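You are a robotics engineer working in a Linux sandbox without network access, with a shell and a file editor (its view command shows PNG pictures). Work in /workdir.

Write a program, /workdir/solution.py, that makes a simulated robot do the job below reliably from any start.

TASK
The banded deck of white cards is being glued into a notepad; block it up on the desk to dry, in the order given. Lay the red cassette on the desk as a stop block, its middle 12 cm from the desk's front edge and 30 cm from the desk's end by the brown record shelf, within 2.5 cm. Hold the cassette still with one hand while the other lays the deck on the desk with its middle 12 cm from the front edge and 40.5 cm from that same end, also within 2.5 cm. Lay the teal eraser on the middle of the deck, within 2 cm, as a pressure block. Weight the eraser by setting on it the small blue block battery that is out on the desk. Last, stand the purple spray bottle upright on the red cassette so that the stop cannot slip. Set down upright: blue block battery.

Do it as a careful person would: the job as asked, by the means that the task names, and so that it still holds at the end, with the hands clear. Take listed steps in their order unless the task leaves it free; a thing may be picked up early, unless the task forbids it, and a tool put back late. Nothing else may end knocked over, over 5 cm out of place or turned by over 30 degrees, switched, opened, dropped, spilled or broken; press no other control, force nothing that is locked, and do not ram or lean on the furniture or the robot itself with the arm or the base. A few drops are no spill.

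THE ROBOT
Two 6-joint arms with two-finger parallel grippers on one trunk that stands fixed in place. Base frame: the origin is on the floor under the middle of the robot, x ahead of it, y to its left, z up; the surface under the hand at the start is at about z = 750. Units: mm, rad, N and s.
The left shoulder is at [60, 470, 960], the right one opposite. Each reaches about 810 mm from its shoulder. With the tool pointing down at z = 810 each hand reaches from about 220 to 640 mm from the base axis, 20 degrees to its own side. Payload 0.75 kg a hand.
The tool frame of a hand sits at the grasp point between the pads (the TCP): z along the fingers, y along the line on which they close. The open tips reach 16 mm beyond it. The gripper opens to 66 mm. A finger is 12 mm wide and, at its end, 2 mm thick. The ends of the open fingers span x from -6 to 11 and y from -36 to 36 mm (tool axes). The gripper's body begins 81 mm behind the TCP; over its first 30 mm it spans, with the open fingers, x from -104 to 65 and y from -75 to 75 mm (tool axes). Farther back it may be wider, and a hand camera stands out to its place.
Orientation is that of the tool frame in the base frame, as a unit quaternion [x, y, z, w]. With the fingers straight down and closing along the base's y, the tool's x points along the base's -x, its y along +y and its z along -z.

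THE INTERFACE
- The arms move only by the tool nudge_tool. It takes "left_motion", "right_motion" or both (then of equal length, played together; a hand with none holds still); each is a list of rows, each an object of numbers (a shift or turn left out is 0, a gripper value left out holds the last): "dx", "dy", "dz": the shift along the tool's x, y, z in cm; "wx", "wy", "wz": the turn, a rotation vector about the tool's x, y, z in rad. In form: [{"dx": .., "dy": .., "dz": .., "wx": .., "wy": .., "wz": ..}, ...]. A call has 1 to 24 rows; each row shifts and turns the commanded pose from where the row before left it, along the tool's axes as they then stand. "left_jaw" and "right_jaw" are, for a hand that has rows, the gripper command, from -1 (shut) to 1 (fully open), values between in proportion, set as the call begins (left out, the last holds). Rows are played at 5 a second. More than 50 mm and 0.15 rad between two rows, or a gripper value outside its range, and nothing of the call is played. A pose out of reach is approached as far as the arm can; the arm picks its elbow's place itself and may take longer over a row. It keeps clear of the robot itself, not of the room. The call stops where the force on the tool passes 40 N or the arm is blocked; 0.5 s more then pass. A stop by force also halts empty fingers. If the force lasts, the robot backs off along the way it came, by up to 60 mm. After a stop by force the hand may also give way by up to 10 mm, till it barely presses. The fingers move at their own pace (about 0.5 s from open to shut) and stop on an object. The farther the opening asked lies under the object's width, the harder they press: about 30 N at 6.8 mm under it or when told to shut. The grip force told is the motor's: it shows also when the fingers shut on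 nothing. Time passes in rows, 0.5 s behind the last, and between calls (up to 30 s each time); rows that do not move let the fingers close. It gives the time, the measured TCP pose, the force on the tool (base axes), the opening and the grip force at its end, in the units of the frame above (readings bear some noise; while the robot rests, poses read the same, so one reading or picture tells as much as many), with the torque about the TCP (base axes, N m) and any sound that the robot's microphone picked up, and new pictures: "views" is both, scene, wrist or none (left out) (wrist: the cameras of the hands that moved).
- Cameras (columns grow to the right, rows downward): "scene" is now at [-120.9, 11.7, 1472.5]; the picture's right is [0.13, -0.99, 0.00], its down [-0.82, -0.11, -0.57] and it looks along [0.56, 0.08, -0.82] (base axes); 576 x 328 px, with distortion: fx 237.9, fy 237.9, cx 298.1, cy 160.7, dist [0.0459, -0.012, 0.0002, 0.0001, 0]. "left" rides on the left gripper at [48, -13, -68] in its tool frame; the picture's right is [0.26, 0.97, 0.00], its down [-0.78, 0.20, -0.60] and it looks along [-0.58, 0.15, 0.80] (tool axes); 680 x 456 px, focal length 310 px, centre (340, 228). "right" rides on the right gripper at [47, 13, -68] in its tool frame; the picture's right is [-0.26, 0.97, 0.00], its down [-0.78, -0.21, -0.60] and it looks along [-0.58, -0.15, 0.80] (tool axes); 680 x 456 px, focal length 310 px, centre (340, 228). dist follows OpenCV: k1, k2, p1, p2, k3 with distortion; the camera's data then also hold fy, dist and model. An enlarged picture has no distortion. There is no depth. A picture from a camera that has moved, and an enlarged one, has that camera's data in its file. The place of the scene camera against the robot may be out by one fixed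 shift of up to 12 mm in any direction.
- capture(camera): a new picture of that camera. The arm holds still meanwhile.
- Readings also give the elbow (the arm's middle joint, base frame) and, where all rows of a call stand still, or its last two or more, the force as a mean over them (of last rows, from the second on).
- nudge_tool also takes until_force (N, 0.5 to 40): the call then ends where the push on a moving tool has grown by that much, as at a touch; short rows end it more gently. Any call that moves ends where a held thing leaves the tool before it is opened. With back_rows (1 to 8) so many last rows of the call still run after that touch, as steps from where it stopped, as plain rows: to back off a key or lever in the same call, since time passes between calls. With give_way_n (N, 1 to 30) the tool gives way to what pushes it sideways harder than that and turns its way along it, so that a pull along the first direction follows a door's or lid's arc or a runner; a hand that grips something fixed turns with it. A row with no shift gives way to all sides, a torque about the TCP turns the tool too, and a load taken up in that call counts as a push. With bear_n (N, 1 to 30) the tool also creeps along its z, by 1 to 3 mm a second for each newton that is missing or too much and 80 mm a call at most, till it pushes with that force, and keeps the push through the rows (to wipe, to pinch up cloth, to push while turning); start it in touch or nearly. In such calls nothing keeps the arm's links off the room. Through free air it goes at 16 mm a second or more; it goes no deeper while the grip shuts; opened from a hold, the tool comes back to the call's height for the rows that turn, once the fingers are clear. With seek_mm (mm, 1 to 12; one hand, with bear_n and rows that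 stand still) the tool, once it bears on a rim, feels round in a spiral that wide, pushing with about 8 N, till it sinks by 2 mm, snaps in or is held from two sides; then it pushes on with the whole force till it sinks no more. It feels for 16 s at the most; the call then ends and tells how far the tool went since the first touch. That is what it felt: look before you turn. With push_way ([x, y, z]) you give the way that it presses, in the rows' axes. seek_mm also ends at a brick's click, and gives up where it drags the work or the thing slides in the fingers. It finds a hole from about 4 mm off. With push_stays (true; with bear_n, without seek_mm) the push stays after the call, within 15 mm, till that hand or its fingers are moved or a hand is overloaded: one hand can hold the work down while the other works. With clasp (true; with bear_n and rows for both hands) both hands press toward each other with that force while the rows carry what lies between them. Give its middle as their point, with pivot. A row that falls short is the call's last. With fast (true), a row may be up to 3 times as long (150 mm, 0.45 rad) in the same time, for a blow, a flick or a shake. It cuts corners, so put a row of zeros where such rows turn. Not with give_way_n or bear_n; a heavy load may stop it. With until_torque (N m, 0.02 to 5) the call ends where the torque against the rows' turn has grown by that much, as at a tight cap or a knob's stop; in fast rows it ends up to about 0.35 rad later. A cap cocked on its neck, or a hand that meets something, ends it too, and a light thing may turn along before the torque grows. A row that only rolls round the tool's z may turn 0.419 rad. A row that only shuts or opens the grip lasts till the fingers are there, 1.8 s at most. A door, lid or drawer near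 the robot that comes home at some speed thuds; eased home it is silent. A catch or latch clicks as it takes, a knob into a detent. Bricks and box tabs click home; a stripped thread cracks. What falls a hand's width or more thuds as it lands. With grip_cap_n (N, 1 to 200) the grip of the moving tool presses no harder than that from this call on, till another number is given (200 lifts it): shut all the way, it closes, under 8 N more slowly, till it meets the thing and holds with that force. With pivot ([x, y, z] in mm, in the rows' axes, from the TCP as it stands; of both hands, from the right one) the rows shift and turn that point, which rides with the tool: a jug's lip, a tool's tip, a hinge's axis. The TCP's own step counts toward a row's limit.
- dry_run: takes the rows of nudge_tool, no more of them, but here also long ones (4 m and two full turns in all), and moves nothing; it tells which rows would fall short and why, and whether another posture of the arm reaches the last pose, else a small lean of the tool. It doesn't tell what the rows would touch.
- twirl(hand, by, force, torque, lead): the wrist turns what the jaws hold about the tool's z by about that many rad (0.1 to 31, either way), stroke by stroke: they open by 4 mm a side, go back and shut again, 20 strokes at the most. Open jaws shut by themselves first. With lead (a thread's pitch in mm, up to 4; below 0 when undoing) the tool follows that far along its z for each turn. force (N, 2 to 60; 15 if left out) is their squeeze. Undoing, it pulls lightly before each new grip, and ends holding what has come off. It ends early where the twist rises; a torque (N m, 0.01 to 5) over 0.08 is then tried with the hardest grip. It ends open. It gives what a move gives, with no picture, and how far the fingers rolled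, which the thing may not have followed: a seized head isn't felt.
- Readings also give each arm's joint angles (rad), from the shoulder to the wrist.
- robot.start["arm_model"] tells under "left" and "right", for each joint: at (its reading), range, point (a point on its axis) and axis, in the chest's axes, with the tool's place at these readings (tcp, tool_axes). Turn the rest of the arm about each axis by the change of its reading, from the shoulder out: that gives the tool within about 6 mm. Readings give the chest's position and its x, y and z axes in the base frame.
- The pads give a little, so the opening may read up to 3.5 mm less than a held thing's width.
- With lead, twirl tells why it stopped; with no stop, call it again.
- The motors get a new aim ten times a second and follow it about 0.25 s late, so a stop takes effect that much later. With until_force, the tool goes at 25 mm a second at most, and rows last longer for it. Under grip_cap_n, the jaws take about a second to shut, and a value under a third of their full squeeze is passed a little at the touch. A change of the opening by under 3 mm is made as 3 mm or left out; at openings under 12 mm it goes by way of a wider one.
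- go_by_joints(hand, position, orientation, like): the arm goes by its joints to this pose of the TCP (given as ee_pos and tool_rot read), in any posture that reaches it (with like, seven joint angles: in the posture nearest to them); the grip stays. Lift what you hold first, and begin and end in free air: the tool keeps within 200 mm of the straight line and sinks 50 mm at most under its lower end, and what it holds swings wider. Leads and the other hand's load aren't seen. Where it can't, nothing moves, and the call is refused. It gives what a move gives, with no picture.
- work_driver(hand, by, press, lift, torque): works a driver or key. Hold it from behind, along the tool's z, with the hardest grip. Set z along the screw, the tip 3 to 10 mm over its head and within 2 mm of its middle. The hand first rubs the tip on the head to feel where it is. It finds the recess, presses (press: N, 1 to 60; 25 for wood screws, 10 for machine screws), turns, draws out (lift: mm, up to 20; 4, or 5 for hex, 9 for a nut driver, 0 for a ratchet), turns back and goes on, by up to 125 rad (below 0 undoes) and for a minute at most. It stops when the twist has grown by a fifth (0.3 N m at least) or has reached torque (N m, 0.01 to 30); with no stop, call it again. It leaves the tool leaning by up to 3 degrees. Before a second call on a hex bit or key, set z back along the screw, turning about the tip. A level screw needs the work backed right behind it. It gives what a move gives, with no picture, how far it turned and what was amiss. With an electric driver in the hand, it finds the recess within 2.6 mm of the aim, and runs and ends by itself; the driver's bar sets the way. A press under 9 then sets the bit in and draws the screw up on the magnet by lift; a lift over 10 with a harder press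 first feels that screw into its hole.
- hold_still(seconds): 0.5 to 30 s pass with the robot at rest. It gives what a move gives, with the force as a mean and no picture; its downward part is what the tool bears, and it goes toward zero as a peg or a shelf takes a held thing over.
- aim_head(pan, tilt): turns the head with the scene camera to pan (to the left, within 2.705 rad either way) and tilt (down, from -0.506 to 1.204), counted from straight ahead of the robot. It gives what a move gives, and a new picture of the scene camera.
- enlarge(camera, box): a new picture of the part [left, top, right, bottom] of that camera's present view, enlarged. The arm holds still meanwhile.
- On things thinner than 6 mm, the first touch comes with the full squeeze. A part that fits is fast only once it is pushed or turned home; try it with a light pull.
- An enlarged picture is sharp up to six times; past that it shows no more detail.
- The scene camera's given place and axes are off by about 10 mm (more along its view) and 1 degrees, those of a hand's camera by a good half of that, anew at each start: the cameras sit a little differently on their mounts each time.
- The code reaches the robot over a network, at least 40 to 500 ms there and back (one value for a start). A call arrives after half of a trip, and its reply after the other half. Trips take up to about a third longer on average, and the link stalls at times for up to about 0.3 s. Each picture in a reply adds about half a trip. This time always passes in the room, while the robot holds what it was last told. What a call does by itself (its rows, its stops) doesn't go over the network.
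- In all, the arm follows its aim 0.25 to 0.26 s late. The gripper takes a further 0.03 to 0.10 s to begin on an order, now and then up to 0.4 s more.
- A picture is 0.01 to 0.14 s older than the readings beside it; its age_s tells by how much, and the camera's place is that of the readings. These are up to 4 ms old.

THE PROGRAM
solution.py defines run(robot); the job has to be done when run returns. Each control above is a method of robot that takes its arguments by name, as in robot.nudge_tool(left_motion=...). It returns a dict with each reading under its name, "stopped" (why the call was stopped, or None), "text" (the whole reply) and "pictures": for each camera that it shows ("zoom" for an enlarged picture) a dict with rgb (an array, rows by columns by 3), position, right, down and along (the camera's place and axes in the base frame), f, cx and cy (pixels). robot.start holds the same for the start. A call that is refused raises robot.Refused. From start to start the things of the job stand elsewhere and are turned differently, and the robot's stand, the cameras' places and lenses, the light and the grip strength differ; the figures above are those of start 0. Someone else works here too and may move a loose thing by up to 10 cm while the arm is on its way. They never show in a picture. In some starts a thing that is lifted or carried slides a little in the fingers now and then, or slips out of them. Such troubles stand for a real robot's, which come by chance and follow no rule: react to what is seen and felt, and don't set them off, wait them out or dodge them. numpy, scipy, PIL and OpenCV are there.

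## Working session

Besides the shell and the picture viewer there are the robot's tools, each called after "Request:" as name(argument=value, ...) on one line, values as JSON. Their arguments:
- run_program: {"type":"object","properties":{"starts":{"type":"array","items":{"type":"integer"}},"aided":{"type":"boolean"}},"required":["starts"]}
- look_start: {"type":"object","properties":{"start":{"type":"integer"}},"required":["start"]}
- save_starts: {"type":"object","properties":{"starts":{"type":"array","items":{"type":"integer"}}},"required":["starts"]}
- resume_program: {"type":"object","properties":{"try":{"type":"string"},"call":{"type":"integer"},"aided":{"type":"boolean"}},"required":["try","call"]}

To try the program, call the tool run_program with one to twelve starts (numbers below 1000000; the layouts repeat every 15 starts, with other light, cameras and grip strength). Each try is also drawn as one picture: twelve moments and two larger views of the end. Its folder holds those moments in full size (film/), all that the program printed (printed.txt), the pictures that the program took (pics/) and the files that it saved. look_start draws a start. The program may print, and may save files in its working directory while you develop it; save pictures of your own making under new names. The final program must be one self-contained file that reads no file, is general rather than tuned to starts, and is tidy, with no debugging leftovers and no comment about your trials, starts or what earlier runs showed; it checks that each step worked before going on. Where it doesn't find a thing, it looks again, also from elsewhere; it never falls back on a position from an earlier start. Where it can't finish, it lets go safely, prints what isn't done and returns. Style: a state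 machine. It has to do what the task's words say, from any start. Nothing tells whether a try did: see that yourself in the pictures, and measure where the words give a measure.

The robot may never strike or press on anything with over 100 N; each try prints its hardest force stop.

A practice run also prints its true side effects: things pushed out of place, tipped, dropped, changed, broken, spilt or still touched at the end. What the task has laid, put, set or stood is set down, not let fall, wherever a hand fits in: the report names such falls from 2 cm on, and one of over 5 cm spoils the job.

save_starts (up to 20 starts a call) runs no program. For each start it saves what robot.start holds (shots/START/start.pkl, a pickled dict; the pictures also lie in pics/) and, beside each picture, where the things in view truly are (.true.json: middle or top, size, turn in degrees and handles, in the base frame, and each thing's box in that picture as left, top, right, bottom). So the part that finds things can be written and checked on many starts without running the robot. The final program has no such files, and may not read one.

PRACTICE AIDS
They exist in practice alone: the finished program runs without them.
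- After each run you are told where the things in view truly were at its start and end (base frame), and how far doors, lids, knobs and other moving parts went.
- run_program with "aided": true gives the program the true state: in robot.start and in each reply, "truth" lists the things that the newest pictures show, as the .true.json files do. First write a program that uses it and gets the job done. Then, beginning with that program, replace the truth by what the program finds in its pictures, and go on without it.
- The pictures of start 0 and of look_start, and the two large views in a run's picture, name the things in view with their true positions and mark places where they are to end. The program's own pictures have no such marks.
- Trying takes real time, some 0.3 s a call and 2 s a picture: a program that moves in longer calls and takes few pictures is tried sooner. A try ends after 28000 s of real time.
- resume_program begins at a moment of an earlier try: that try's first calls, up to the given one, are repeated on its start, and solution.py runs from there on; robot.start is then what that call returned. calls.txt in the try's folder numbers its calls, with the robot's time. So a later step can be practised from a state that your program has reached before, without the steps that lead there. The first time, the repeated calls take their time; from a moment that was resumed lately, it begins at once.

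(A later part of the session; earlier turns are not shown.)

```bash
cd /workdir && cat src/50_desk.py src/70_job.py
```

```text
# ---------------------------------------------------------------- what is known of the desk

PLATFORM = Solid.spanning((-400, 176), (-700, 700), (0, 834))  # the robot's own stand
WORK_AREA = ((200, 700), (-400, 400))  # what the arms reach
FRONT_RIM = 4.0  # by which the lit top stops short of the front edge
FROM_FRONT = 120.0
FROM_END = {CASSETTE: 300.0, DECK: 405.0}
RESTS_ON = {ERASER: DECK, BATTERY: ERASER, BOTTLE: CASSETTE}
ALLOWED = {CASSETTE: (18, 18), DECK: (19, 19), ERASER: (15, 15), BATTERY: (17, 10), BOTTLE: (20, 18)}  # along, across
BERTH = {BATTERY: 3.0, BOTTLE: 5.0}  # more room for what tips easily
CLEAR = 0.65  # fit that leaves no room for a better one
SURE = 0.45  # fit from which a thing counts as found
LIKELY = 0.3  # fit that bears out what is expected anyway


class Desk:
    """The desk's corner, the things' last seen poses, and how far the job has got."""

    def __init__(self):
        self.front, self.end, self.level = None, None, DESK_HEIGHT
        self.poses = {}
        self.doubtful = set(THINGS)  # to be looked for before they are relied on
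        self.laid = ()

    def area(self):
        return WORK_AREA if self.front is None else ((self.front, self.front + 430), (self.end - 800, self.end))

    def around(self, thing):
        return tuple((middle - 130, middle + 130) for middle in self.middle(thing)[:2])

    def middle(self, thing):
        return (self.poses[thing] @ shift(z=thing.size[Z] / 2))[:3, 3]

    def solids(self, but=()):
        """What to keep clear of, the desk top first: the stand, the gear at the back and the things of the job."""
        back = self.area()[X][1]
        fixed = [Solid.spanning((0, 1500), (-1500, 1500), (0, self.level)), PLATFORM,
                 Solid.spanning((back - 30, 1500), (-1500, 1500), (0, self.level + 30)),
                 Solid.spanning((back + 70, 1500), (-1500, 1500), (0, self.level + 250))]
        return fixed + [replace(solid, radius=BERTH.get(thing, 0.0))
                        for thing in self.poses if thing not in but for solid in self.solids_of([thing])]

    def solids_of(self, things):
        return [solid for thing in things for solid in thing.solids(self.poses[thing])]

    # -- seeing

    def find_corner(self, views):
        """Finds the front edge and the left end, where the white top stops. Tells whether both are clear."""
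        views = [view.without([PLATFORM.corners().clip((0, -700, 700))] if view.gap is None else []) for view in views]
        x, y = np.meshgrid(np.arange(120.0, 640), np.arange(520.0, -300, -1), indexing="ij")
        white = colour_share(views, "white", np.dstack([x, y, np.full(x.shape, self.level)]))

        def rise(profile):
            """Where a profile turns white for good, and by how much. The shaded rim below the top doesn't count."""
            near = 20 + np.cumsum(0.5 - profile)[20:300].argmax()
            outside, inside = np.median(profile[max(near - 80, 0):near]), np.median(profile[near:near + 80])
            return near - 20 + np.cumsum(0.65 * inside - profile[near - 20:near + 40]).argmax(), inside - outside

        row, front_step = rise(np.percentile(white[:, 340:700], 60, axis=1))
        column, end_step = rise(np.percentile(white[row + 10:row + 230], 60, axis=0))
        self.front, self.end = x[row, 0] - FRONT_RIM, y[0, column]
        return min(front_step, end_step) > 0.4

    def find_level(self, views):
        """Takes the height of the top from the flat things that lie on it."""
        heights = []
        for thing in (CASSETTE, DECK):
            if thing in self.poses:
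                pose = self.poses[thing]
                clear = [view for view in views if thing.outline.support(pose[None], [view], 4.0)[0][0] > 0.4]
                if len(clear) > 2:
                    heights.append(thing.outline.fit(pose, clear, RESTING * [1, 1, 6, 1, 1, 1])[Z, 3])
        rise = np.mean(heights) - self.level if heights else 0.0
        self.level += rise
        self.poses = {thing: shift(z=rise) @ pose for thing, pose in self.poses.items()}

    def views_of(self, thing, views):
        """The views, less what the taller things hide."""
        tops = {some: max(solid.top() for solid in self.solids_of([some])) for some in self.poses}
        taller = self.solids_of(other for other in tops if tops[other] > tops.get(thing, np.inf) + 5)
        return [view.without(solid.corners() for solid in taller) for view in views]

    def could_rest(self, thing, pose):
        """Whether a thing in this pose is borne under its middle, and is not inside another."""
        points = apply(pose, thing.bulk)
        beneath = np.r_[points[:, :2].mean(0), points[:, Z].min() - 4]
        others = self.solids_of(other for other in self.poses if other is not thing and other not in self.doubtful
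                                and other.foot(self.poses[other]) < beneath[Z] + 8)
        borne = beneath[Z] < self.level or clearance(beneath[None], 0.0, others) < 1
        return borne and clearance(points + [0, 0, 4], 0.0, others) > -3

    def adopt(self, thing, fits, enough):
        """Takes the likeliest of some poses, if it fits well enough. Tells whether it does."""
        heading = self.poses[thing][:3, X] if thing in self.poses else np.zeros(3)

        def merit(fit):
            pose, quality = fit
            as_before = not is_lying(pose) and pose[:3, X] @ heading > 0
            return quality + 0.05 * pose[Z, Z] + 0.1 * as_before + 0.2 * self.could_rest(thing, pose)

        pose, quality = max(fits, key=merit)
        if quality >= enough:
            self.poses[thing] = pose
        return quality >= enough

    def search(self, thing, views, area=None, enough=SURE):
        """Looks for a thing that stands or lies on the desk or on a flat thing. Tells whether it is found."""
        floors = [(area or self.area(), self.level)]
        for base in RESTS_ON.values():
            if thing in RESTS_ON and base is not thing and base in self.poses and base not in self.doubtful:
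                x, y, z = (self.poses[base] @ shift(z=base.size[Z]))[:3, 3]
                floors.append((((x - 40, x + 40), (y - 55, y + 55)), z))
        views = self.views_of(thing, views)
        return self.adopt(thing, [fit for floor in floors for stance in (np.eye(4), *thing.stances)
                                  for fit in thing.find(views, *floor, stance)], enough)

    def trace(self, thing, views, enough):
        """Looks for a thing that has been shifted, but neither tipped nor turned round. Tells whether it is found."""
        level, stance = thing.foot(self.poses[thing]), thing.stance_of(self.poses[thing])
        fits = thing.find(self.views_of(thing, views), self.around(thing), level, stance, any_yaw=False)
        return self.adopt(thing, fits, enough)

    def refit(self, thing, views, freedom=RESTING):
        """Measures a thing where it was last seen, in views from close by. Returns the fit; 0 if it is not there."""
        views = self.views_of(thing, views)
        poses = np.array([thing.outline.fit(self.poses[thing], views, leeway) for leeway in (UNTOUCHED, freedom)])
        support, shown = thing.outline.support(poses, views, 1.5)
        best = int(shown[0] > 0.6 and support[1] > support[0] - 0.04)  # it stays put unless the views tell otherwise
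        if support[best] < SURE:
            return 0.0
        self.poses[thing] = poses[best]
        self.doubtful.discard(thing)
        return support[best]

    def measure(self, thing, views, freedom=RESTING):
        """Measures a thing where it was last seen or, if it fits better, near there. Returns the fit, or 0."""
        self.doubtful.add(thing)
        support = self.refit(thing, views, freedom)
        if support < CLEAR and self.trace(thing, views, max(support + 0.05, SURE)):
            return self.refit(thing, views, freedom)
        return support

    def watch(self, view):
        """Compares a view from afar with what is known. Follows loose things that have been moved; about
        those that are laid or stacked it only raises a doubt."""
        for thing, pose in list(self.poses.items()):
            views = self.views_of(thing, [view])
            if thing.outline.support(pose[None], views, 1.5)[1][0] < 0.5:
                continue
            seen = thing.outline.fit(pose, views, RESTING)
            support = thing.outline.support(seen[None], views, 1.5)[0][0]
            moved = np.linalg.norm(seen[:3, 3] - pose[:3, 3]) > 12
            if thing in self.laid or thing.foot(pose) > self.level + 5:
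                if moved or support < LIKELY:
                    self.doubtful.add(thing)
                continue
            if moved and support >= SURE:
                self.poses[thing] = seen
            if support < CLEAR and not self.trace(thing, [view], max(support + 0.05, SURE)) and support < LIKELY:
                self.doubtful.add(thing)

    # -- where things are to go

    def mark(self, thing):
        """The pose in which the task wants a thing."""
        if thing in RESTS_ON:
            return upright(self.poses[RESTS_ON[thing]]) @ shift(z=RESTS_ON[thing].size[Z])
        return shift(self.front + FROM_FRONT, self.end - FROM_END[thing], self.level) @ turn(Z, math.pi / 2)

    def goals(self, thing):
        """The poses to aim for: the mark, either way round. The deck keeps a small gap to the cassette."""
        goal = self.mark(thing)
        if thing is DECK:
            goal[Y, 3] = np.clip(self.poses[CASSETTE][Y, 3] - 107, goal[Y, 3] - 14, goal[Y, 3])
        return np.array([goal, goal @ turn(Z, math.pi)])

    def misplacement(self, thing, goal):
        """How far a thing is from resting at a goal, as a share of what is allowed."""
        off = np.linalg.solve(goal, self.poses[thing])
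        rests = abs(off[Z, 3]) < 6 and off[Z, Z] > 0.99 and self.could_rest(thing, self.poses[thing])
        return np.linalg.norm(off[:2, 3] / ALLOWED[thing]) if rests else np.inf

    def in_place(self, thing):
        return thing in self.laid and thing not in self.doubtful and self.misplacement(thing, self.mark(thing)) < 1

    def lying_on(self, thing):
        """The things that rest on a thing, or on what rests on it."""
        pose = self.poses[thing]
        length, width, height = thing.size
        above = Solid.spanning((2 - length / 2, length / 2 - 2), (2 - width / 2, width / 2 - 2), (height, 300), pose)
        return [other for other, at in self.poses.items() if other is not thing and not is_lying(pose)
                and other.foot(at) > pose[Z, 3] + 5 and above.distance(apply(at, other.bulk)).min() < 0]

    def in_the_way(self, thing):
        """The things that lie on a thing or where it is to go, the uppermost first."""
        place = thing.solids(self.goals(thing)[0])[0]
        blocking = []
        for other, pose in self.poses.items():
            margin = 1 if {thing, other} == set(FROM_END) and other in self.laid else 12
            points = apply(pose, other.bulk)
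            beneath = points[:, Z].max() < place.corners()[:, Z].min() + 4
            if other is not thing and not beneath and place.distance(points).min() < margin:
                blocking += [other] + self.lying_on(other)
        return sorted(blocking + self.lying_on(thing), key=lambda other: -other.foot(self.poses[other]))

    def free_spots(self, thing, near, attitudes, keep_free=()):
        """Poses on the desk, clear of the other things and of the places that the job needs."""
        deepest = min(280, 325 - apply(attitudes, thing.bulk)[..., X].max())
        spots = block(self.front + np.arange(70, deepest, 20), self.end - np.arange(80, 660, 20), [self.level])
        needed = [solid for flat in FROM_END for solid in flat.solids(self.mark(flat))]
        brink = Solid.spanning((0, 1500), (self.end, 1500), (0, 1500))
        columns = spots[:, None] + block([0], [0], np.arange(5, thing.size[Z], 50))
        avoid = [*self.solids(but=[thing])[1:], *needed, brink, *keep_free]
        room = clearance(columns, thing.size[X] / 2, avoid, 120.0)
        cost = np.linalg.norm(spots[:, :2] - near[:2], axis=1) + 800 * crowding(room, 50 + thing.size[Z] / 4)
        best = spots[np.argsort(cost)[[0, 3, 9, 25]]]
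        return (shift(*best.T)[:, None] @ attitudes).reshape(-1, 4, 4)
# ---------------------------------------------------------------- the job

EIGHTHS = np.arange(8) * math.pi / 4


class State(Enum):
    SURVEY = auto()
    CHOOSE = auto()
    HOLD = auto()
    APPROACH = auto()
    DRAG = auto()
    GRASP = auto()
    CARRY = auto()
    SET_DOWN = auto()
    CHECK = auto()
    INSPECT = auto()
    RECOVER = auto()
    DONE = auto()


@dataclass
class Errand:
    """A thing to be moved: to its place or, if spots are given, aside."""
    thing: Thing
    spots: np.ndarray = None
    stuck: bool = False  # no plainer way to move it was found


class Job(Handler):
    """The state machine: each state does its step, checks it and names the next state.

    The things are laid in the order of THINGS, each by APPROACH, GRASP, CARRY, SET_DOWN and CHECK. The same states
    put aside a thing that is in the way, and stand up one that has fallen over.
    """

    PATIENCE = 10  # setbacks in a row that are put up with
    MOST_STATES = 400

    def __init__(self, robot):
        super().__init__(robot)
        self.surveyed = False
        self.errand, self.way = None, None
        self.mishaps = (Setback, robot.Refused, ValueError, IndexError, cv2.error)  # the last three: a useless picture

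    def run(self):
        actions = {State.SURVEY: self.survey, State.CHOOSE: self.choose, State.HOLD: self.hold,
                   State.APPROACH: self.approach, State.DRAG: self.drag, State.GRASP: self.grasp,
                   State.CARRY: self.carry, State.SET_DOWN: self.set_down, State.CHECK: self.check,
                   State.INSPECT: self.inspect, State.RECOVER: self.recover}
        state = State.SURVEY
        for _ in range(self.MOST_STATES):
            try:
                state = actions[state]()
            except self.mishaps as setback:
                print(f"{state.name}: {setback}")
                self.snags += 1
                state = State.RECOVER
            if state is State.DONE or self.snags > self.PATIENCE:
                break
        if state is State.DONE:
            print("done")
        else:
            self.give_up()

    def goals(self):
        return self.desk.goals(self.errand.thing) if self.errand.spots is None else self.errand.spots

    def misplaced(self, thing):
        return self.desk.misplacement(thing, self.goals()[0]) > 0.75

    def put_aside(self, thing, keep_free=()):
        """Takes up standing a thing on a free spot nearby."""
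        self.release_hold()
        near = self.random.normal(self.desk.middle(thing), 20)
        attitudes = turn(Z, yaw_of(self.desk.poses[thing]) + EIGHTHS)
        self.errand = Errand(thing, self.desk.free_spots(thing, near, attitudes, keep_free))
        return State.APPROACH

    def bring_in(self, thing):
        """Takes up moving a thing to where an arm reaches well. One that lies is laid askew to that arm, so that
        the hand can get at its top."""
        self.release_hold()
        desk, pose, spots = self.desk, self.desk.poses[thing], []
        for arm in self.arms:
            near = self.random.normal((420, 170 * arm.linkage.side), 25)
            yaws = EIGHTHS
            if is_lying(pose):
                yaws = np.array([1.5, 3.6]) * arm.linkage.side - math.atan2(pose[Y, Z], pose[X, Z])
            spots.append(desk.free_spots(thing, near, turn(Z, yaws) @ thing.stance_of(pose)))
        self.errand = Errand(thing, np.concatenate(spots), stuck=True)
        return State.APPROACH

    # -- the states

    def survey(self):
        """Calibrates the arms and cameras on what lies about, and finds the desk's corner and the things."""
        desk = self.desk = Desk()
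        unknown = [Solid.spanning((300, 700), (-400, 400), (0, DESK_HEIGHT + BOTTLE.size[Z] + 15))]
        for mounting in (self.head, *(arm.linkage for arm in self.arms)):
            mounting.error = 0 * mounting.error
        for arm in self.arms:
            arm.set_gap(OPENING)
            arm.travel(PARKING[arm.hand], self.solids(arm) + unknown)
        self.scene = self.robot.aim_head(pan=0.07 * (self.snags % 3), tilt=0.93)["pictures"]["scene"]
        views = [self.overview()]
        for thing in THINGS:
            desk.search(thing, views, enough=LIKELY)
        if BOTTLE not in desk.poses:
            raise Setback("the bottle is not to be seen")
        for arm in self.arms:
            targets = [((x, y * arm.linkage.side, DESK_HEIGHT), distance) for x, y, distance in (
                (560, 60, 330), (400, 150, 300), (270, 230, 260), (540, -60, 240), (360, 0, 200),
                (560, 0, 200), (300, 100, 190), (420, 250, 300), (500, 20, 400))]
            views += self.look_round(arm, targets, len(targets), margin=60)
            self.park(arm)
        views.append(self.overview())
        if min(calibrate(views).values()) < 20 or not desk.find_corner(views):
            raise Setback("the survey is not clear")
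        desk.poses = {}
        desk.doubtful = {thing for thing in THINGS if not (desk.search(thing, views[-1:]) or desk.search(thing, views))}
        desk.find_level(views)
        desk.find_corner(views)
        self.surveyed, self.snags = True, 0
        return State.CHOOSE

    def choose(self):
        """Takes up the first step that is not done, or what has to be cleared away for it."""
        desk = self.desk
        for index, thing in enumerate(THINGS):
            for needed in (BOTTLE, thing):
                if needed in desk.doubtful:
                    self.seek(needed)
            if not desk.in_place(thing):
                break
        else:
            return State.INSPECT
        desk.laid = THINGS[:index]
        blocking = desk.in_the_way(thing)
        if blocking or is_lying(desk.poses[thing]):
            return self.put_aside((blocking + [thing])[0])
        self.errand = Errand(thing)
        if thing is not DECK:
            self.release_hold()
        return State.HOLD if thing is DECK and self.holder is None else State.APPROACH

    def hold(self):
        """Holds the cassette still with the left hand, leaving the right one room to fetch and lay the deck."""
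        columns = [Solid.spanning((-45, 45), (-80, 80), (0, 260), upright(pose))
                   for pose in (self.desk.poses[DECK], self.desk.mark(DECK))]
        self.press_on(self.arms[0], CASSETTE, columns)
        return State.CHOOSE

    def approach(self):
        """Brings a hand over the thing. Where there is no way to move it, clears one."""
        thing, desk = self.errand.thing, self.desk
        pose, goals = desk.poses[thing], self.goals()
        way = self.way = self.plan(thing, goals)
        if way is not None and self.close_in(way.arm, thing, way.tool, way.grip.way_in[0]):
            return State.GRASP
        self.snags += 1
        if way is not None:
            return State.CHOOSE
        for other in () if is_lying(pose) and not self.errand.stuck else desk.poses:
            way = None if other in (thing, *desk.laid) else self.plan(thing, goals, ignoring=[other])
            if way is not None:
                line = sweep(pose @ way.tool, goals[way.choice] @ way.tool, count=4)
                return self.put_aside(other, [solid for tool in line for solid in way.arm.solids(tool)])
        return State.DRAG if self.errand.stuck and thing in PRESSING else self.bring_in(thing)

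    def drag(self):
        """Slides a flat thing away from the robot's stand, where the fingers cannot get round it."""
        thing, desk = self.errand.thing, self.desk
        arm = min(self.arms, key=lambda arm: np.linalg.norm(arm.linkage.shoulder - desk.middle(thing)))
        if self.press_on(arm, thing):
            steps = shift(*block([35], np.arange(-30, 31, 10), [0]).T)
            room = clearance(apply(steps @ desk.poses[thing], thing.bulk), 0.0, desk.solids(but=[thing])[1:], 40.0)
            step = steps[np.argmax(room - 0.1 * np.abs(steps[:, Y, 3]))]
            arm.press_down(4, 12, slide=step[:3, 3])
            desk.poses[thing] = step @ desk.poses[thing]
            desk.doubtful.add(thing)
            self.release_hold()
        return State.CHOOSE

    def grasp(self):
        self.pick_up(self.way)
        return State.CARRY

    def carry(self):
        """Takes the thing a stage further, low over the desk, and looks at it and at where it is to go."""
        way, arm, desk = self.way, self.way.arm, self.desk
        sunk = way.height - way.thing.foot(arm.pose @ arm.load.within)
        goal = way.raised(self.goals()[way.choice]) @ np.linalg.inv(arm.load.within)
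        distance, angle = np.linalg.norm((goal - arm.pose)[:2, 3]), np.linalg.norm(between(arm.pose, goal)[3:])
        if sunk > 6:
            arm.glide(shift(z=sunk) @ arm.pose, pace=5)
        elif distance > 12 or angle > 0.15:
            arm.travel(goal, self.solids(arm), short=80.0 * (distance > 130))
        else:
            return State.SET_DOWN
        view = self.check_load(way)
        base = RESTS_ON.get(way.thing, CASSETTE if way.thing is DECK else None)
        near = np.linalg.norm((goal - arm.pose)[:2, 3]) < 100
        if self.errand.spots is None and base is not None and near and not desk.refit(base, [view]) and not self.holder:
            desk.watch(self.overview().without(s.corners() for s in way.thing.solids(arm.pose @ arm.load.within)))
            if base in desk.doubtful:
                raise Setback(f"the {base.name} is not where it was laid")
        return State.CARRY

    def set_down(self):
        self.lower_onto(self.way, self.goals()[self.way.choice])
        return State.CHECK

    def check(self):
        """Looks at where the thing has come to rest."""
        thing, arm, desk = self.way.thing, self.way.arm, self.desk
        arm.set_gap(OPENING)
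        views = [self.overview() if thing is BOTTLE else arm.look()]
        arm.glide(vantage(arm, desk.poses[thing] @ self.way.tool, self.solids(arm)), pace=12)
        views.append(arm.look())
        support = desk.measure(thing, views, RESTING * [1, 1, 3, 1, 1, 1]) or desk.measure(thing, views[1:])
        aside = self.errand.spots is not None
        if support < (CLEAR if thing is BATTERY else SURE) or not aside and self.misplaced(thing):
            self.seek(thing)
        if aside:
            return State.CHOOSE
        if self.misplaced(thing):
            raise Setback(f"the {thing.name} is not in its place")
        desk.laid, self.snags = desk.laid + (thing,), 0
        self.release_hold()
        return State.CHOOSE

    def inspect(self):
        """With the hands clear, checks that everything is still in its place."""
        self.park(*self.arms)
        self.watch()
        for thing in THINGS:
            if thing in self.desk.doubtful:
                self.seek(thing)
        self.park(*self.arms)
        return State.DONE if all(self.desk.in_place(thing) for thing in THINGS) else State.CHOOSE

    def recover(self):
        """Empties the hands, gets them out of the way and looks at the desk anew."""
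        self.let_go()
        if not self.surveyed:
            return State.SURVEY
        self.watch()
        self.park(*self.arms)
        self.watch()
        return State.CHOOSE

    def let_go(self):
        for arm in self.arms:
            if arm.load:
                self.put_back(self.way)
            if arm is not self.holder and arm.pose[Z, 3] < 1030:
                self.back_off(arm)
        self.release_hold()

    def give_up(self):
        try:
            self.let_go()
            self.park(*self.arms)
        except self.mishaps as setback:
            print(f"could not draw back: {setback}")
        print("not done:", ", ".join(thing.name for thing in THINGS if not self.desk.in_place(thing)))


def run(robot):
    Job(robot).run()
```

```bash
cd /workdir && cat src/60_handler.py; sed -n 1,60p runs/021_start99/dbg.txt
```

```text
# ---------------------------------------------------------------- handling

# From a grasp to where the hand's camera sees the whole thing, the best first.
VANTAGES = shift([35, 0, 60, -35, 45, 0], 0, [-85, -85, -60, -80, -52, -56])

# Two fingertips, spread apart, on top of a flat thing.
PRESSING = {thing: Grip(tools_at([(x, 0, thing.size[Z]) for x in (-24, 0, 24)], 0, range(0, 360, 30),
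                                 range(-40, 41, 10)), 0, 30, straight_in(30)) for thing in (CASSETTE, DECK)}


@dataclass
class Plan:
    """Which hand takes a thing, how, and where it puts it."""
    thing: Thing
    arm: Arm
    grip: Grip
    tool: np.ndarray  # the tool's pose in the thing's frame
    choice: int  # among the goals
    height: float  # at which the thing is carried

    def raised(self, pose):
        return shift(z=self.height - self.thing.foot(pose)) @ pose


def vantage_costs(arm, grasps, solids):
    """How awkward each vantage near each grasp is; infinite where it cannot be had."""
    q, spare = arm.angles(grasps[..., None, :, :] @ VANTAGES)
    room = clearance(*arm.balls(q, OPENING), solids)
    cost = crowding(spare, 0.08) + crowding(room, 20) + 0.12 * np.arange(len(VANTAGES))
    return np.where((spare > 0) & (room > 4), cost, np.inf)


def vantage(arm, grasp, solids):
    """A pose near a grasp from which to look at the thing."""
    return grasp @ VANTAGES[vantage_costs(arm, grasp, solids).argmin()]


def grasp_costs(arm, thing, pose, grip, stops, solids):
    """How awkward each of a grip's tool poses is with the thing in this pose; infinite where it cannot be had."""
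    grasps, foot = pose @ grip.tools, thing.foot(pose)
    tools = grasps @ stops[:, None]
    q, spare = arm.angles(tools)
    hand = arm.balls(q, grip.opening)
    tips = apply(tools, block([TIP[X]], (-grip.opening / 2 - 2, grip.opening / 2 + 2), [TIP[Z] - 3]))
    room = np.min([clearance(*hand, [solid for solid in solids if solid.top() >= foot + 14]),
                   clearance(*hand, [solid for solid in solids if solid.top() < foot + 14]) + 12,
                   clearance(*arm.balls(q), thing.solids(pose)) + 5,
                   2 * clearance(tips, 0.0, [solid for solid in solids if solid.top() > foot + 4])], 0)
    cost = 3 * (1 + grasps[:, Z, Z]) + 4 * crowding(room, 35).max(0) + crowding(spare, 0.35).max(0)
    cost += 1.5 * crowding(q[..., 2] - JOINT_RANGE[0, 2], 0.45).max(0)  # a straight arm reads its friction as force
    cost += vantage_costs(arm, grasps, solids + thing.solids(pose)).min(-1)
    return np.where((spare.min(0) > 0) & (room.min(0) > 4), cost, np.inf)


class Handler:
    """Looks, picks up, sets down and holds, with either hand."""

    def __init__(self, robot):
        self.robot = robot
        self.arms = [Arm(robot, hand) for hand in HANDS]
        self.head, self.scene = Head(), robot.start["pictures"]["scene"]
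        self.desk = Desk()
        self.random = np.random.default_rng(0)
        self.holder = None  # the arm that holds a thing down
        self.snags = 0  # setbacks since a step last worked

    def other(self, arm):
        return self.arms[arm is self.arms[0]]

    def free_arms(self):
        return [arm for arm in self.arms if arm is not self.holder]

    def solids(self, arm):
        return self.desk.solids() + self.other(arm).solids()

    def park(self, *arms):
        """Takes hands up and out of the head's view, the higher one first."""
        for arm in sorted(arms, key=lambda arm: -arm.pose[Z, 3]):
            if arm is not self.holder and np.linalg.norm((arm.pose - PARKING[arm.hand])[:3, 3]) > 60:
                arm.travel(PARKING[arm.hand], self.solids(arm), 45)

    def jitter(self, costs):
        """Costs with some chance in them after a setback, so that a retry goes another way."""
        return costs + self.random.uniform(0, 0.6 * self.snags, np.shape(costs))

    # -- looking

    def overview(self):
        """An enlarged picture of the work area from the head, with the arms masked out."""
        points = np.r_[block(*WORK_AREA, [DESK_HEIGHT]), [(560, 250, DESK_HEIGHT + 230)]]
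        local = apply(np.linalg.inv(camera_pose_in(self.scene)), points)
        pixels = local[:, :2] / local[:, 2:] * self.scene["f"] + (self.scene["cx"], self.scene["cy"])
        size = np.array(self.scene["rgb"].shape[1::-1])
        half = size / 2 * min((np.ptp(pixels, axis=0) / size).max(), 0.9)
        middle = np.clip((pixels.min(0) + pixels.max(0)) / 2, half, size - half)
        box = np.r_[middle - half, middle + half].round().astype(int).tolist()
        picture = self.robot.enlarge(camera="scene", box=box)["pictures"]["zoom"]
        view = View(picture, self.head, camera_pose_in(picture))
        return view.without(solid.corners() for arm in self.arms for solid in arm.solids())

    def watch(self):
        """Checks from the head whether anything has been moved. Returns the view."""
        view = self.overview()
        self.desk.watch(view)
        return view

    def look_at(self, arm, target, distance, unlike=(), margin=40, along=(0, 0, 0)):
        """Views (one, or none) of a spot from a free place, in a posture unlike the given ones or else a near one,
        and as far as may be along a direction."""
        count = 600
        tools = pointing(*(self.random.uniform(-limit, limit, count) for limit in (math.pi, 0.7, 0.45)))
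        cameras = tools @ arm.linkage.mount()
        distances = distance * self.random.uniform(0.8, 1.2, (count, 1))
        tools[:, :3, 3] = target - cameras[:, :3, 3] - cameras[:, :3, Z] * distances
        q, spare = arm.angles(tools)
        solids = self.solids(arm)
        good = (spare > 0.1) & (cameras[:, Z, Z] < -0.62) & (clearance(*arm.balls(q, arm.gap), solids) > margin)
        changes = np.linalg.norm((q - np.array([arm.q, *unlike])[:, None]) * [3, 3, 3, 1, 2, 0.7], axis=-1)
        merit = np.minimum(changes.min(0), 2.5) - 0.1 * changes[0] if len(unlike) else -changes[0]
        for index in [i for i in np.argsort(-merit - 10 * cameras[:, :3, Z] @ along) if good[i]][:5]:
            path = arm.route(arm.pose, tools[index], solids, margin=margin)
            if path is not None:
                arm.follow(path, 22)
                return [arm.look()]
        return []

    def look_round(self, arm, targets, count, margin=40):
        """So many views from unlike postures, going through the targets (a spot and a distance each) in turn."""
        views = []
        for spot, distance in itertools.islice(itertools.cycle(targets), 2 * count):
            if len(views) < count:
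                views += self.look_at(arm, spot, distance, [view.reading for view in views], margin)
        return views

    def look_closely(self, thing):
        """Looks from several sides at where a thing is thought to be. Tells whether it is found there or near.

        One that has fallen over is also looked at from both its ends, to tell which way it lies.
        """
        desk, distance = self.desk, 190 + thing.size[Z] / 2
        for arm in sorted(self.free_arms(), key=lambda arm: np.linalg.norm(arm.linkage.shoulder - desk.middle(thing))):
            self.park(self.other(arm))
            views = self.look_round(arm, [(desk.middle(thing), distance)], 3)
            if views and (desk.search(thing, views, desk.around(thing)) or desk.refit(thing, views)):
                if is_lying(desk.poses[thing]):
                    for way in np.outer((1, -1), desk.poses[thing][:3, Z]):
                        views += self.look_at(arm, desk.middle(thing), distance, along=way)
                    desk.search(thing, views, desk.around(thing))
                if thing is BATTERY and is_lying(desk.poses[thing]):
                    desk.poses[thing] = right_end_up(desk.poses[thing], views)
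                return True
        return False

    def look_all_over(self, arm, thing):
        desk = self.desk
        self.park(self.other(arm))
        targets = [((desk.front + x, desk.end - 360 + arm.linkage.side * y, desk.level), 330)
                   for x, y in ((120, 180), (250, 20), (250, 180))]
        views = self.look_round(arm, targets, len(targets))
        return bool(views) and desk.search(thing, views) and self.look_closely(thing)

    def seek(self, thing):
        """Looks for a thing where it is thought to be, then where the head sees it, then all over the desk.

        The bottle is tall enough to be struck, so the head looks for it before a hand comes near.
        """
        desk = self.desk
        if thing is BOTTLE or thing not in desk.poses or not self.look_closely(thing):
            self.park(*self.arms)
            desk.search(thing, [self.overview()])
            if not (thing in desk.poses and self.look_closely(thing)
                    or any(self.look_all_over(arm, thing) for arm in self.free_arms())):
                raise Setback(f"the {thing.name} is not to be seen")
        desk.doubtful.discard(thing)

    def close_in(self, arm, thing, tool, hover):
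        """Brings a hand to just short of a pose on a thing. Tells whether the thing was still about where it was."""
        desk, before = self.desk, self.desk.poses[thing]

        def stayed():
            step = between(before, desk.poses[thing])
            return np.linalg.norm(step[:3]) < 18 and np.linalg.norm(step[3:]) < 0.3

        self.park(self.other(arm))
        if arm.pose[Z, 3] < before[Z, 3] + thing.size[Z] + 40:
            self.park(arm)
        arm.set_gap(OPENING)
        lookout = vantage(arm, before @ tool, self.solids(arm))
        arm.travel(lookout, self.solids(arm))
        overview, views = self.watch(), [arm.look()]
        if not desk.measure(thing, views + [overview] * (thing is BOTTLE)) or not stayed():
            return False
        arm.glide(desk.poses[thing] @ tool @ hover, pace=12)
        if thing is BOTTLE:
            self.watch()
        else:
            views.append(arm.look())
            if desk.refit(thing, views[1:]):
                desk.refit(thing, views)
            else:
                arm.glide(lookout, pace=12)
                if not desk.measure(thing, [arm.look()]) or not stayed():
                    return False
                arm.glide(desk.poses[thing] @ tool @ hover, pace=12)
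        return stayed()

    # -- picking up and setting down

    def plan(self, thing, goals, ignoring=()):
        """The least awkward way to take a thing to one of the goals, or None."""
        pose, options = self.desk.poses[thing], []
        solids = self.desk.solids(but=(thing, *ignoring)) + (self.holder.solids() if self.holder else [])
        highest = max(thing.foot(pose), thing.foot(goals[0]))
        height = max(self.desk.level + 20, highest + 12 + thing.size[Z] / 25)
        for arm, grip in itertools.product(self.free_arms(), thing.grips):
            pick = grip.cost + grasp_costs(arm, thing, pose, grip, grip.way_in, solids)
            for choice, goal in enumerate(goals if pick.min() < np.inf else ()):
                costs = pick + grasp_costs(arm, thing, goal, grip, np.array([grip.way_in[0], np.eye(4)]), solids)
                costs = self.jitter(costs) + 0.1 * np.linalg.norm(between(pose, goal)[3:])
                costs += np.linalg.norm((goal - pose)[:2, 3]) / 300
                options += [(cost, Plan(thing, arm, grip, tool, choice, height))
                            for cost, tool in zip(costs, grip.tools) if cost < np.inf]
        for _, plan in sorted(options, key=lambda option: option[0])[:25]:
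            start, goal = (plan.raised(end) @ plan.tool for end in (pose, goals[plan.choice]))
            arm, around = plan.arm, solids + thing.solids(pose)
            if (arm.route(start, goal, solids, Load(thing, np.linalg.inv(plan.tool))) is not None
                    and arm.route(PARKING[arm.hand], vantage(arm, pose @ plan.tool, around), around) is not None):
                return plan
        return None

    def pick_up(self, plan):
        """Closes the fingers on the thing, and checks by their gap that they have it."""
        arm, grip, pose = plan.arm, plan.grip, self.desk.poses[plan.thing]
        if grip.opening < OPENING:
            arm.set_gap(grip.opening)
        for stop in grip.way_in[1:]:
            arm.settle(pose @ plan.tool @ stop, 2.3)
        arm.set_gap(0)
        if not -5 < arm.gap - grip.width < 6:
            raise Setback(f"missed the {plan.thing.name}")
        within = np.linalg.inv(plan.tool)
        within[[X, Z], 3] = np.linalg.solve(arm.pose, pose)[[X, Z], 3]
        arm.load = Load(plan.thing, within)
        del self.desk.poses[plan.thing]
        self.desk.doubtful.add(plan.thing)

    def check_load(self, plan):
        """Sees that the thing is still held, and how far it has slid. Returns the hand's view, less the thing."""
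        arm, load, outline = plan.arm, plan.arm.load, plan.thing.outline
        view = arm.look()
        if arm.gap < plan.grip.width - 6:
            raise Setback(f"the {load.thing.name} slipped out")
        views = [self.overview() if load.thing is BOTTLE else view]
        swings = np.linspace(-0.5, 0.5, 51) if plan.grip.swings else np.zeros(1)
        poses = arm.pose @ turn(Y, swings) @ load.within
        merit = outline.support(poses, [view, *views], 3.0)[0] - 0.3 * np.abs(swings)
        pose = outline.fit(poses[merit.argmax()], views, GRIPPED)
        if outline.support(pose[None], views, 1.0)[0][0] > LIKELY:
            load.within = np.linalg.solve(arm.pose, pose)
        return view.without(solid.corners() for solid in load.thing.solids(arm.pose @ load.within))

    def lower_onto(self, plan, goal):
        """Lowers the thing till it rests, lets go and draws the fingers out."""
        arm = plan.arm
        tool = goal @ np.linalg.inv(arm.load.within)
        arm.settle(shift(z=7) @ tool)
        arm.glide(shift(z=2) @ tool, pace=3)
        arm.press_down(2, 6)
        arm.nudge(arm.shifts((0, 0, 2.5), 1))  # eases the push, or the hand would sink as it opens
        self.release(plan, plan.thing.foot(goal))

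    def release(self, plan, level):
        arm, thing = plan.arm, plan.thing
        pose = arm.pose @ arm.load.within
        pose = pose if is_lying(pose) else upright(pose)
        self.desk.poses[thing] = shift(z=level - thing.foot(pose)) @ pose
        arm.load = None
        arm.set_gap(plan.grip.opening)
        arm.glide(arm.pose @ plan.grip.way_in[0], pace=5)

    def put_back(self, plan):
        """Gets rid of a load, if it is still held: on the bare desk nearby or, failing that, on what lies beneath."""
        arm, thing, desk = plan.arm, plan.thing, self.desk
        hurry, arm.load.stranded = arm.load.stranded, not arm.load.stranded
        arm.nudge([{}] * 3)
        if arm.gap < plan.grip.width - 6:
            return self.release(plan, desk.level)
        pose = arm.pose @ arm.load.within
        lowered = shift(z=np.linspace(0, desk.level - thing.foot(pose), 40)) @ pose
        blocked = clearance(apply(lowered, thing.bulk), 0.0, desk.solids()[1:]) < (0 if hurry else 5)
        rest = lowered[blocked.argmax() if blocked.any() else -1]
        if blocked.any() and not hurry:
            rest = desk.free_spots(thing, pose[:3, 3], thing.stance_of(pose))[0]
            arm.travel(plan.raised(rest) @ np.linalg.inv(arm.load.within), self.solids(arm))
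        self.lower_onto(plan, rest)

    def back_off(self, arm):
        """Opens an empty hand and draws it back from where it is, as far as the arm allows."""
        arm.set_gap(arm.gap + 24)
        for goal in (arm.pose @ shift(z=-50), shift(z=50) @ arm.pose, arm.pose @ shift(z=-25)):
            if arm.angles(goal)[1] > -0.1:
                return arm.glide(goal, pace=12)

    # -- holding

    def press_on(self, arm, thing, keep_free=()):
        """Holds a flat thing down with two fingertips, the hand clear of the given solids. Tells whether it does."""
        desk, pose, grip = self.desk, self.desk.poses[thing], PRESSING[thing]
        hands = arm.balls(arm.angles(pose @ grip.tools)[0], grip.opening)
        costs = grasp_costs(arm, thing, pose, grip, grip.way_in, desk.solids(but=[thing]))
        costs += 7 * crowding(clearance(*hands, keep_free), 60)
        if costs.min() == np.inf:
            raise Setback(f"no way to hold the {thing.name}")
        place = grip.tools[self.jitter(costs).argmin()]
        if not self.close_in(arm, thing, place, grip.way_in[0]):
            self.snags += 1
            return False
        tool = desk.poses[thing] @ place
        self.holder = arm
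        arm.set_gap(grip.opening)
        arm.settle(shift(z=10) @ tool, 2.5)
        arm.glide(shift(z=3) @ tool, pace=3)
        desk.refit(thing, [arm.press_down(4, 8, stay=True)])
        if abs(arm.pose[Z, 3] - tool[Z, 3]) > 7:
            raise Setback(f"the fingertips are not on the {thing.name}")
        return True

    def release_hold(self):
        arm, self.holder = self.holder, None
        if arm is not None:
            arm.glide(shift(z=16) @ arm.pose, shift(z=16) @ arm.pose @ shift(z=-50), pace=6)
            arm.set_gap(OPENING)
   1.2 #1   gap left 66.0 65.9 (329.7 131.0 1008.6 y179.9 t0.8)
   5.5 #2   travel left (200.0 420.0 1100.0 y151.4 t0.0) err [ 0.7 -1.5  0.1] q [ 0.35 -0.68  2.02 -0.    1.8  -0.14] gap 65.9
   6.8 #3   gap right 66.0 65.9 (363.4 -206.7 1042.5 y-179.6 t0.5)
  10.5 #4   travel right (250.0 -450.0 1080.0 y-151.4 t0.0) err [ 0.7 -0.5 -0.2] q [ 0.1  -0.55  2.01 -0.    1.68 -0.39] gap 65.9
  11.8 #6   view 0 zoom
  11.8 #6     find cassette (306.6 81.9 749.9 y-89.1 t0.0) 0.70
  11.8 #6 search cassette [0] True (306.6 81.9 749.9 y-89.1 t0.0)  sup 0.87 shown 1.00
  11.8 #6     find deck (319.8 -264.6 750.1 y-89.2 t0.0) 0.79
  11.8 #6 search deck [0] True (319.8 -264.6 750.1 y-89.2 t0.0)  sup 0.87 shown 1.00
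  11.8 #6     find eraser (417.8 -315.0 750.0 y-89.9 t0.0) 0.73
  11.8 #6 search eraser [0] True (417.8 -315.0 750.0 y-89.9 t0.0)  sup 0.82 shown 1.00
  11.8 #6     find battery (483.0 -83.7 750.0 y-37.4 t0.0) 0.80
  11.8 #6     find battery (467.6 -81.6 758.5 y78.5 t90.0) 0.77
  11.8 #6     find battery (461.6 -76.6 763.0 y150.2 t90.0) 0.69
  11.8 #6 search battery [0] True (483.0 -83.7 750.0 y-37.4 t0.0)  sup 0.85 shown 1.00
  11.8 #6     find bottle (465.5 168.0 750.0 y136.2 t0.0) 0.64
  11.8 #6     find bottle (445.4 161.2 776.0 y106.1 t90.0) 0.50
  11.8 #6     find bottle (446.9 160.1 776.1 y-71.9 t90.0) 0.40
  11.8 #6 search bottle [0] True (465.5 168.0 750.0 y136.2 t0.0)  sup 0.73 shown 1.00
  23.1 #8   view 1 left
  27.3 #10   view 2 left
  32.0 #12   view 3 left
  37.3 #14   view 4 left
  47.5 #17   view 5 left
  51.2 #19   view 6 left
  57.3 #21   view 7 left
  61.4 #23   view 8 left
  66.7 #25   view 9 left
  74.7 #27   travel left (200.0 420.0 1100.0 y151.4 t0.0) err [-0.2  2.  -0.9] q [ 0.34 -0.68  2.02 -0.    1.81 -0.16] gap 65.9
  79.9 #29   view 10 right
  90.9 #32   view 11 right
  97.2 #34   view 12 right
 102.6 #36   view 13 right
 114.1 #39   view 14 right
 118.6 #41   view 15 right
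 124.8 #43   view 16 right
 130.3 #45   view 17 right
 135.8 #47   view 18 right
 140.5 #48   travel right (250.0 -450.0 1080.0 y-151.4 t0.0) err [-1.   0.6 -1.3] q [ 0.1  -0.56  2.02  0.01  1.68 -0.4 ] gap 65.9
 140.5 #49   view 19 zoom
 140.5 #49 calibrated 20 [367, 1065, 448] 10.2s
 140.5 #49     [-8.5 -0.2 -0.2  0.2 -1.1  1. ]
 140.5 #49     [ 0.2  0.1 -0.6 -0.3 -1.7 -0.4 -0.3  0.7  3.1 -5.2  4.5  0.8  0.3 -0.2]
 140.5 #49     [ 0.9  0.   0.  -3.  -0.7  1.5  0.  -0.5  2.5 -5.4 -0.5  0.1  0.7 -0.3]
 140.5 #49 corner True 250.0 300.0 750.0 true [195, 0]
 140.5 #49     find cassette (311.6 109.2 750.1 y-90.0 t0.0) 0.74
 140.5 #49 search cassette [19] True (311.6 109.2 750.1 y-90.0 t0.0)  sup 0.87 shown 1.00
 140.5 #49     find deck (318.4 -235.5 750.1 y-90.1 t0.0) 0.79
 140.5 #49 search deck [19] True (318.4 -235.5 750.1 y-90.1 t0.0)  sup 0.87 shown 1.00
 140.5 #49     find eraser (414.7 -285.9 750.0 y-90.9 t0.0) 0.75
 140.5 #49 search eraser [19] True (414.7 -285.9 750.0 y-90.9 t0.0)  sup 0.81 shown 1.00
 140.5 #49     find battery (484.1 -59.6 750.0 y156.5 t0.0) 0.70
 140.5 #49     find battery (470.2 -56.3 758.5 y83.2 t90.0) 0.77
 140.5 #49     find battery (472.7 -54.1 763.0 y171.2 t90.0) 0.79
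 140.5 #49 search battery [19] True (472.7 -54.1 763.0 y171.2 t90.0)  sup 0.85 shown 1.00
 140.5 #49     find bottle (473.3 193.5 750.0 y133.2 t0.0) 0.70
 140.5 #49     find bottle (455.5 188.6 776.1 y106.2 t90.0) 0.48
 140.5 #49     find bottle (457.3 188.0 776.1 y-72.0 t90.0) 0.35
 140.5 #49 search bottle [19] True (473.3 193.5 750.0 y133.2 t0.0)  sup 0.80 shown 1.00
 140.5 #49 corner True 251.0 299.0 751.4 true [195, 0]
```

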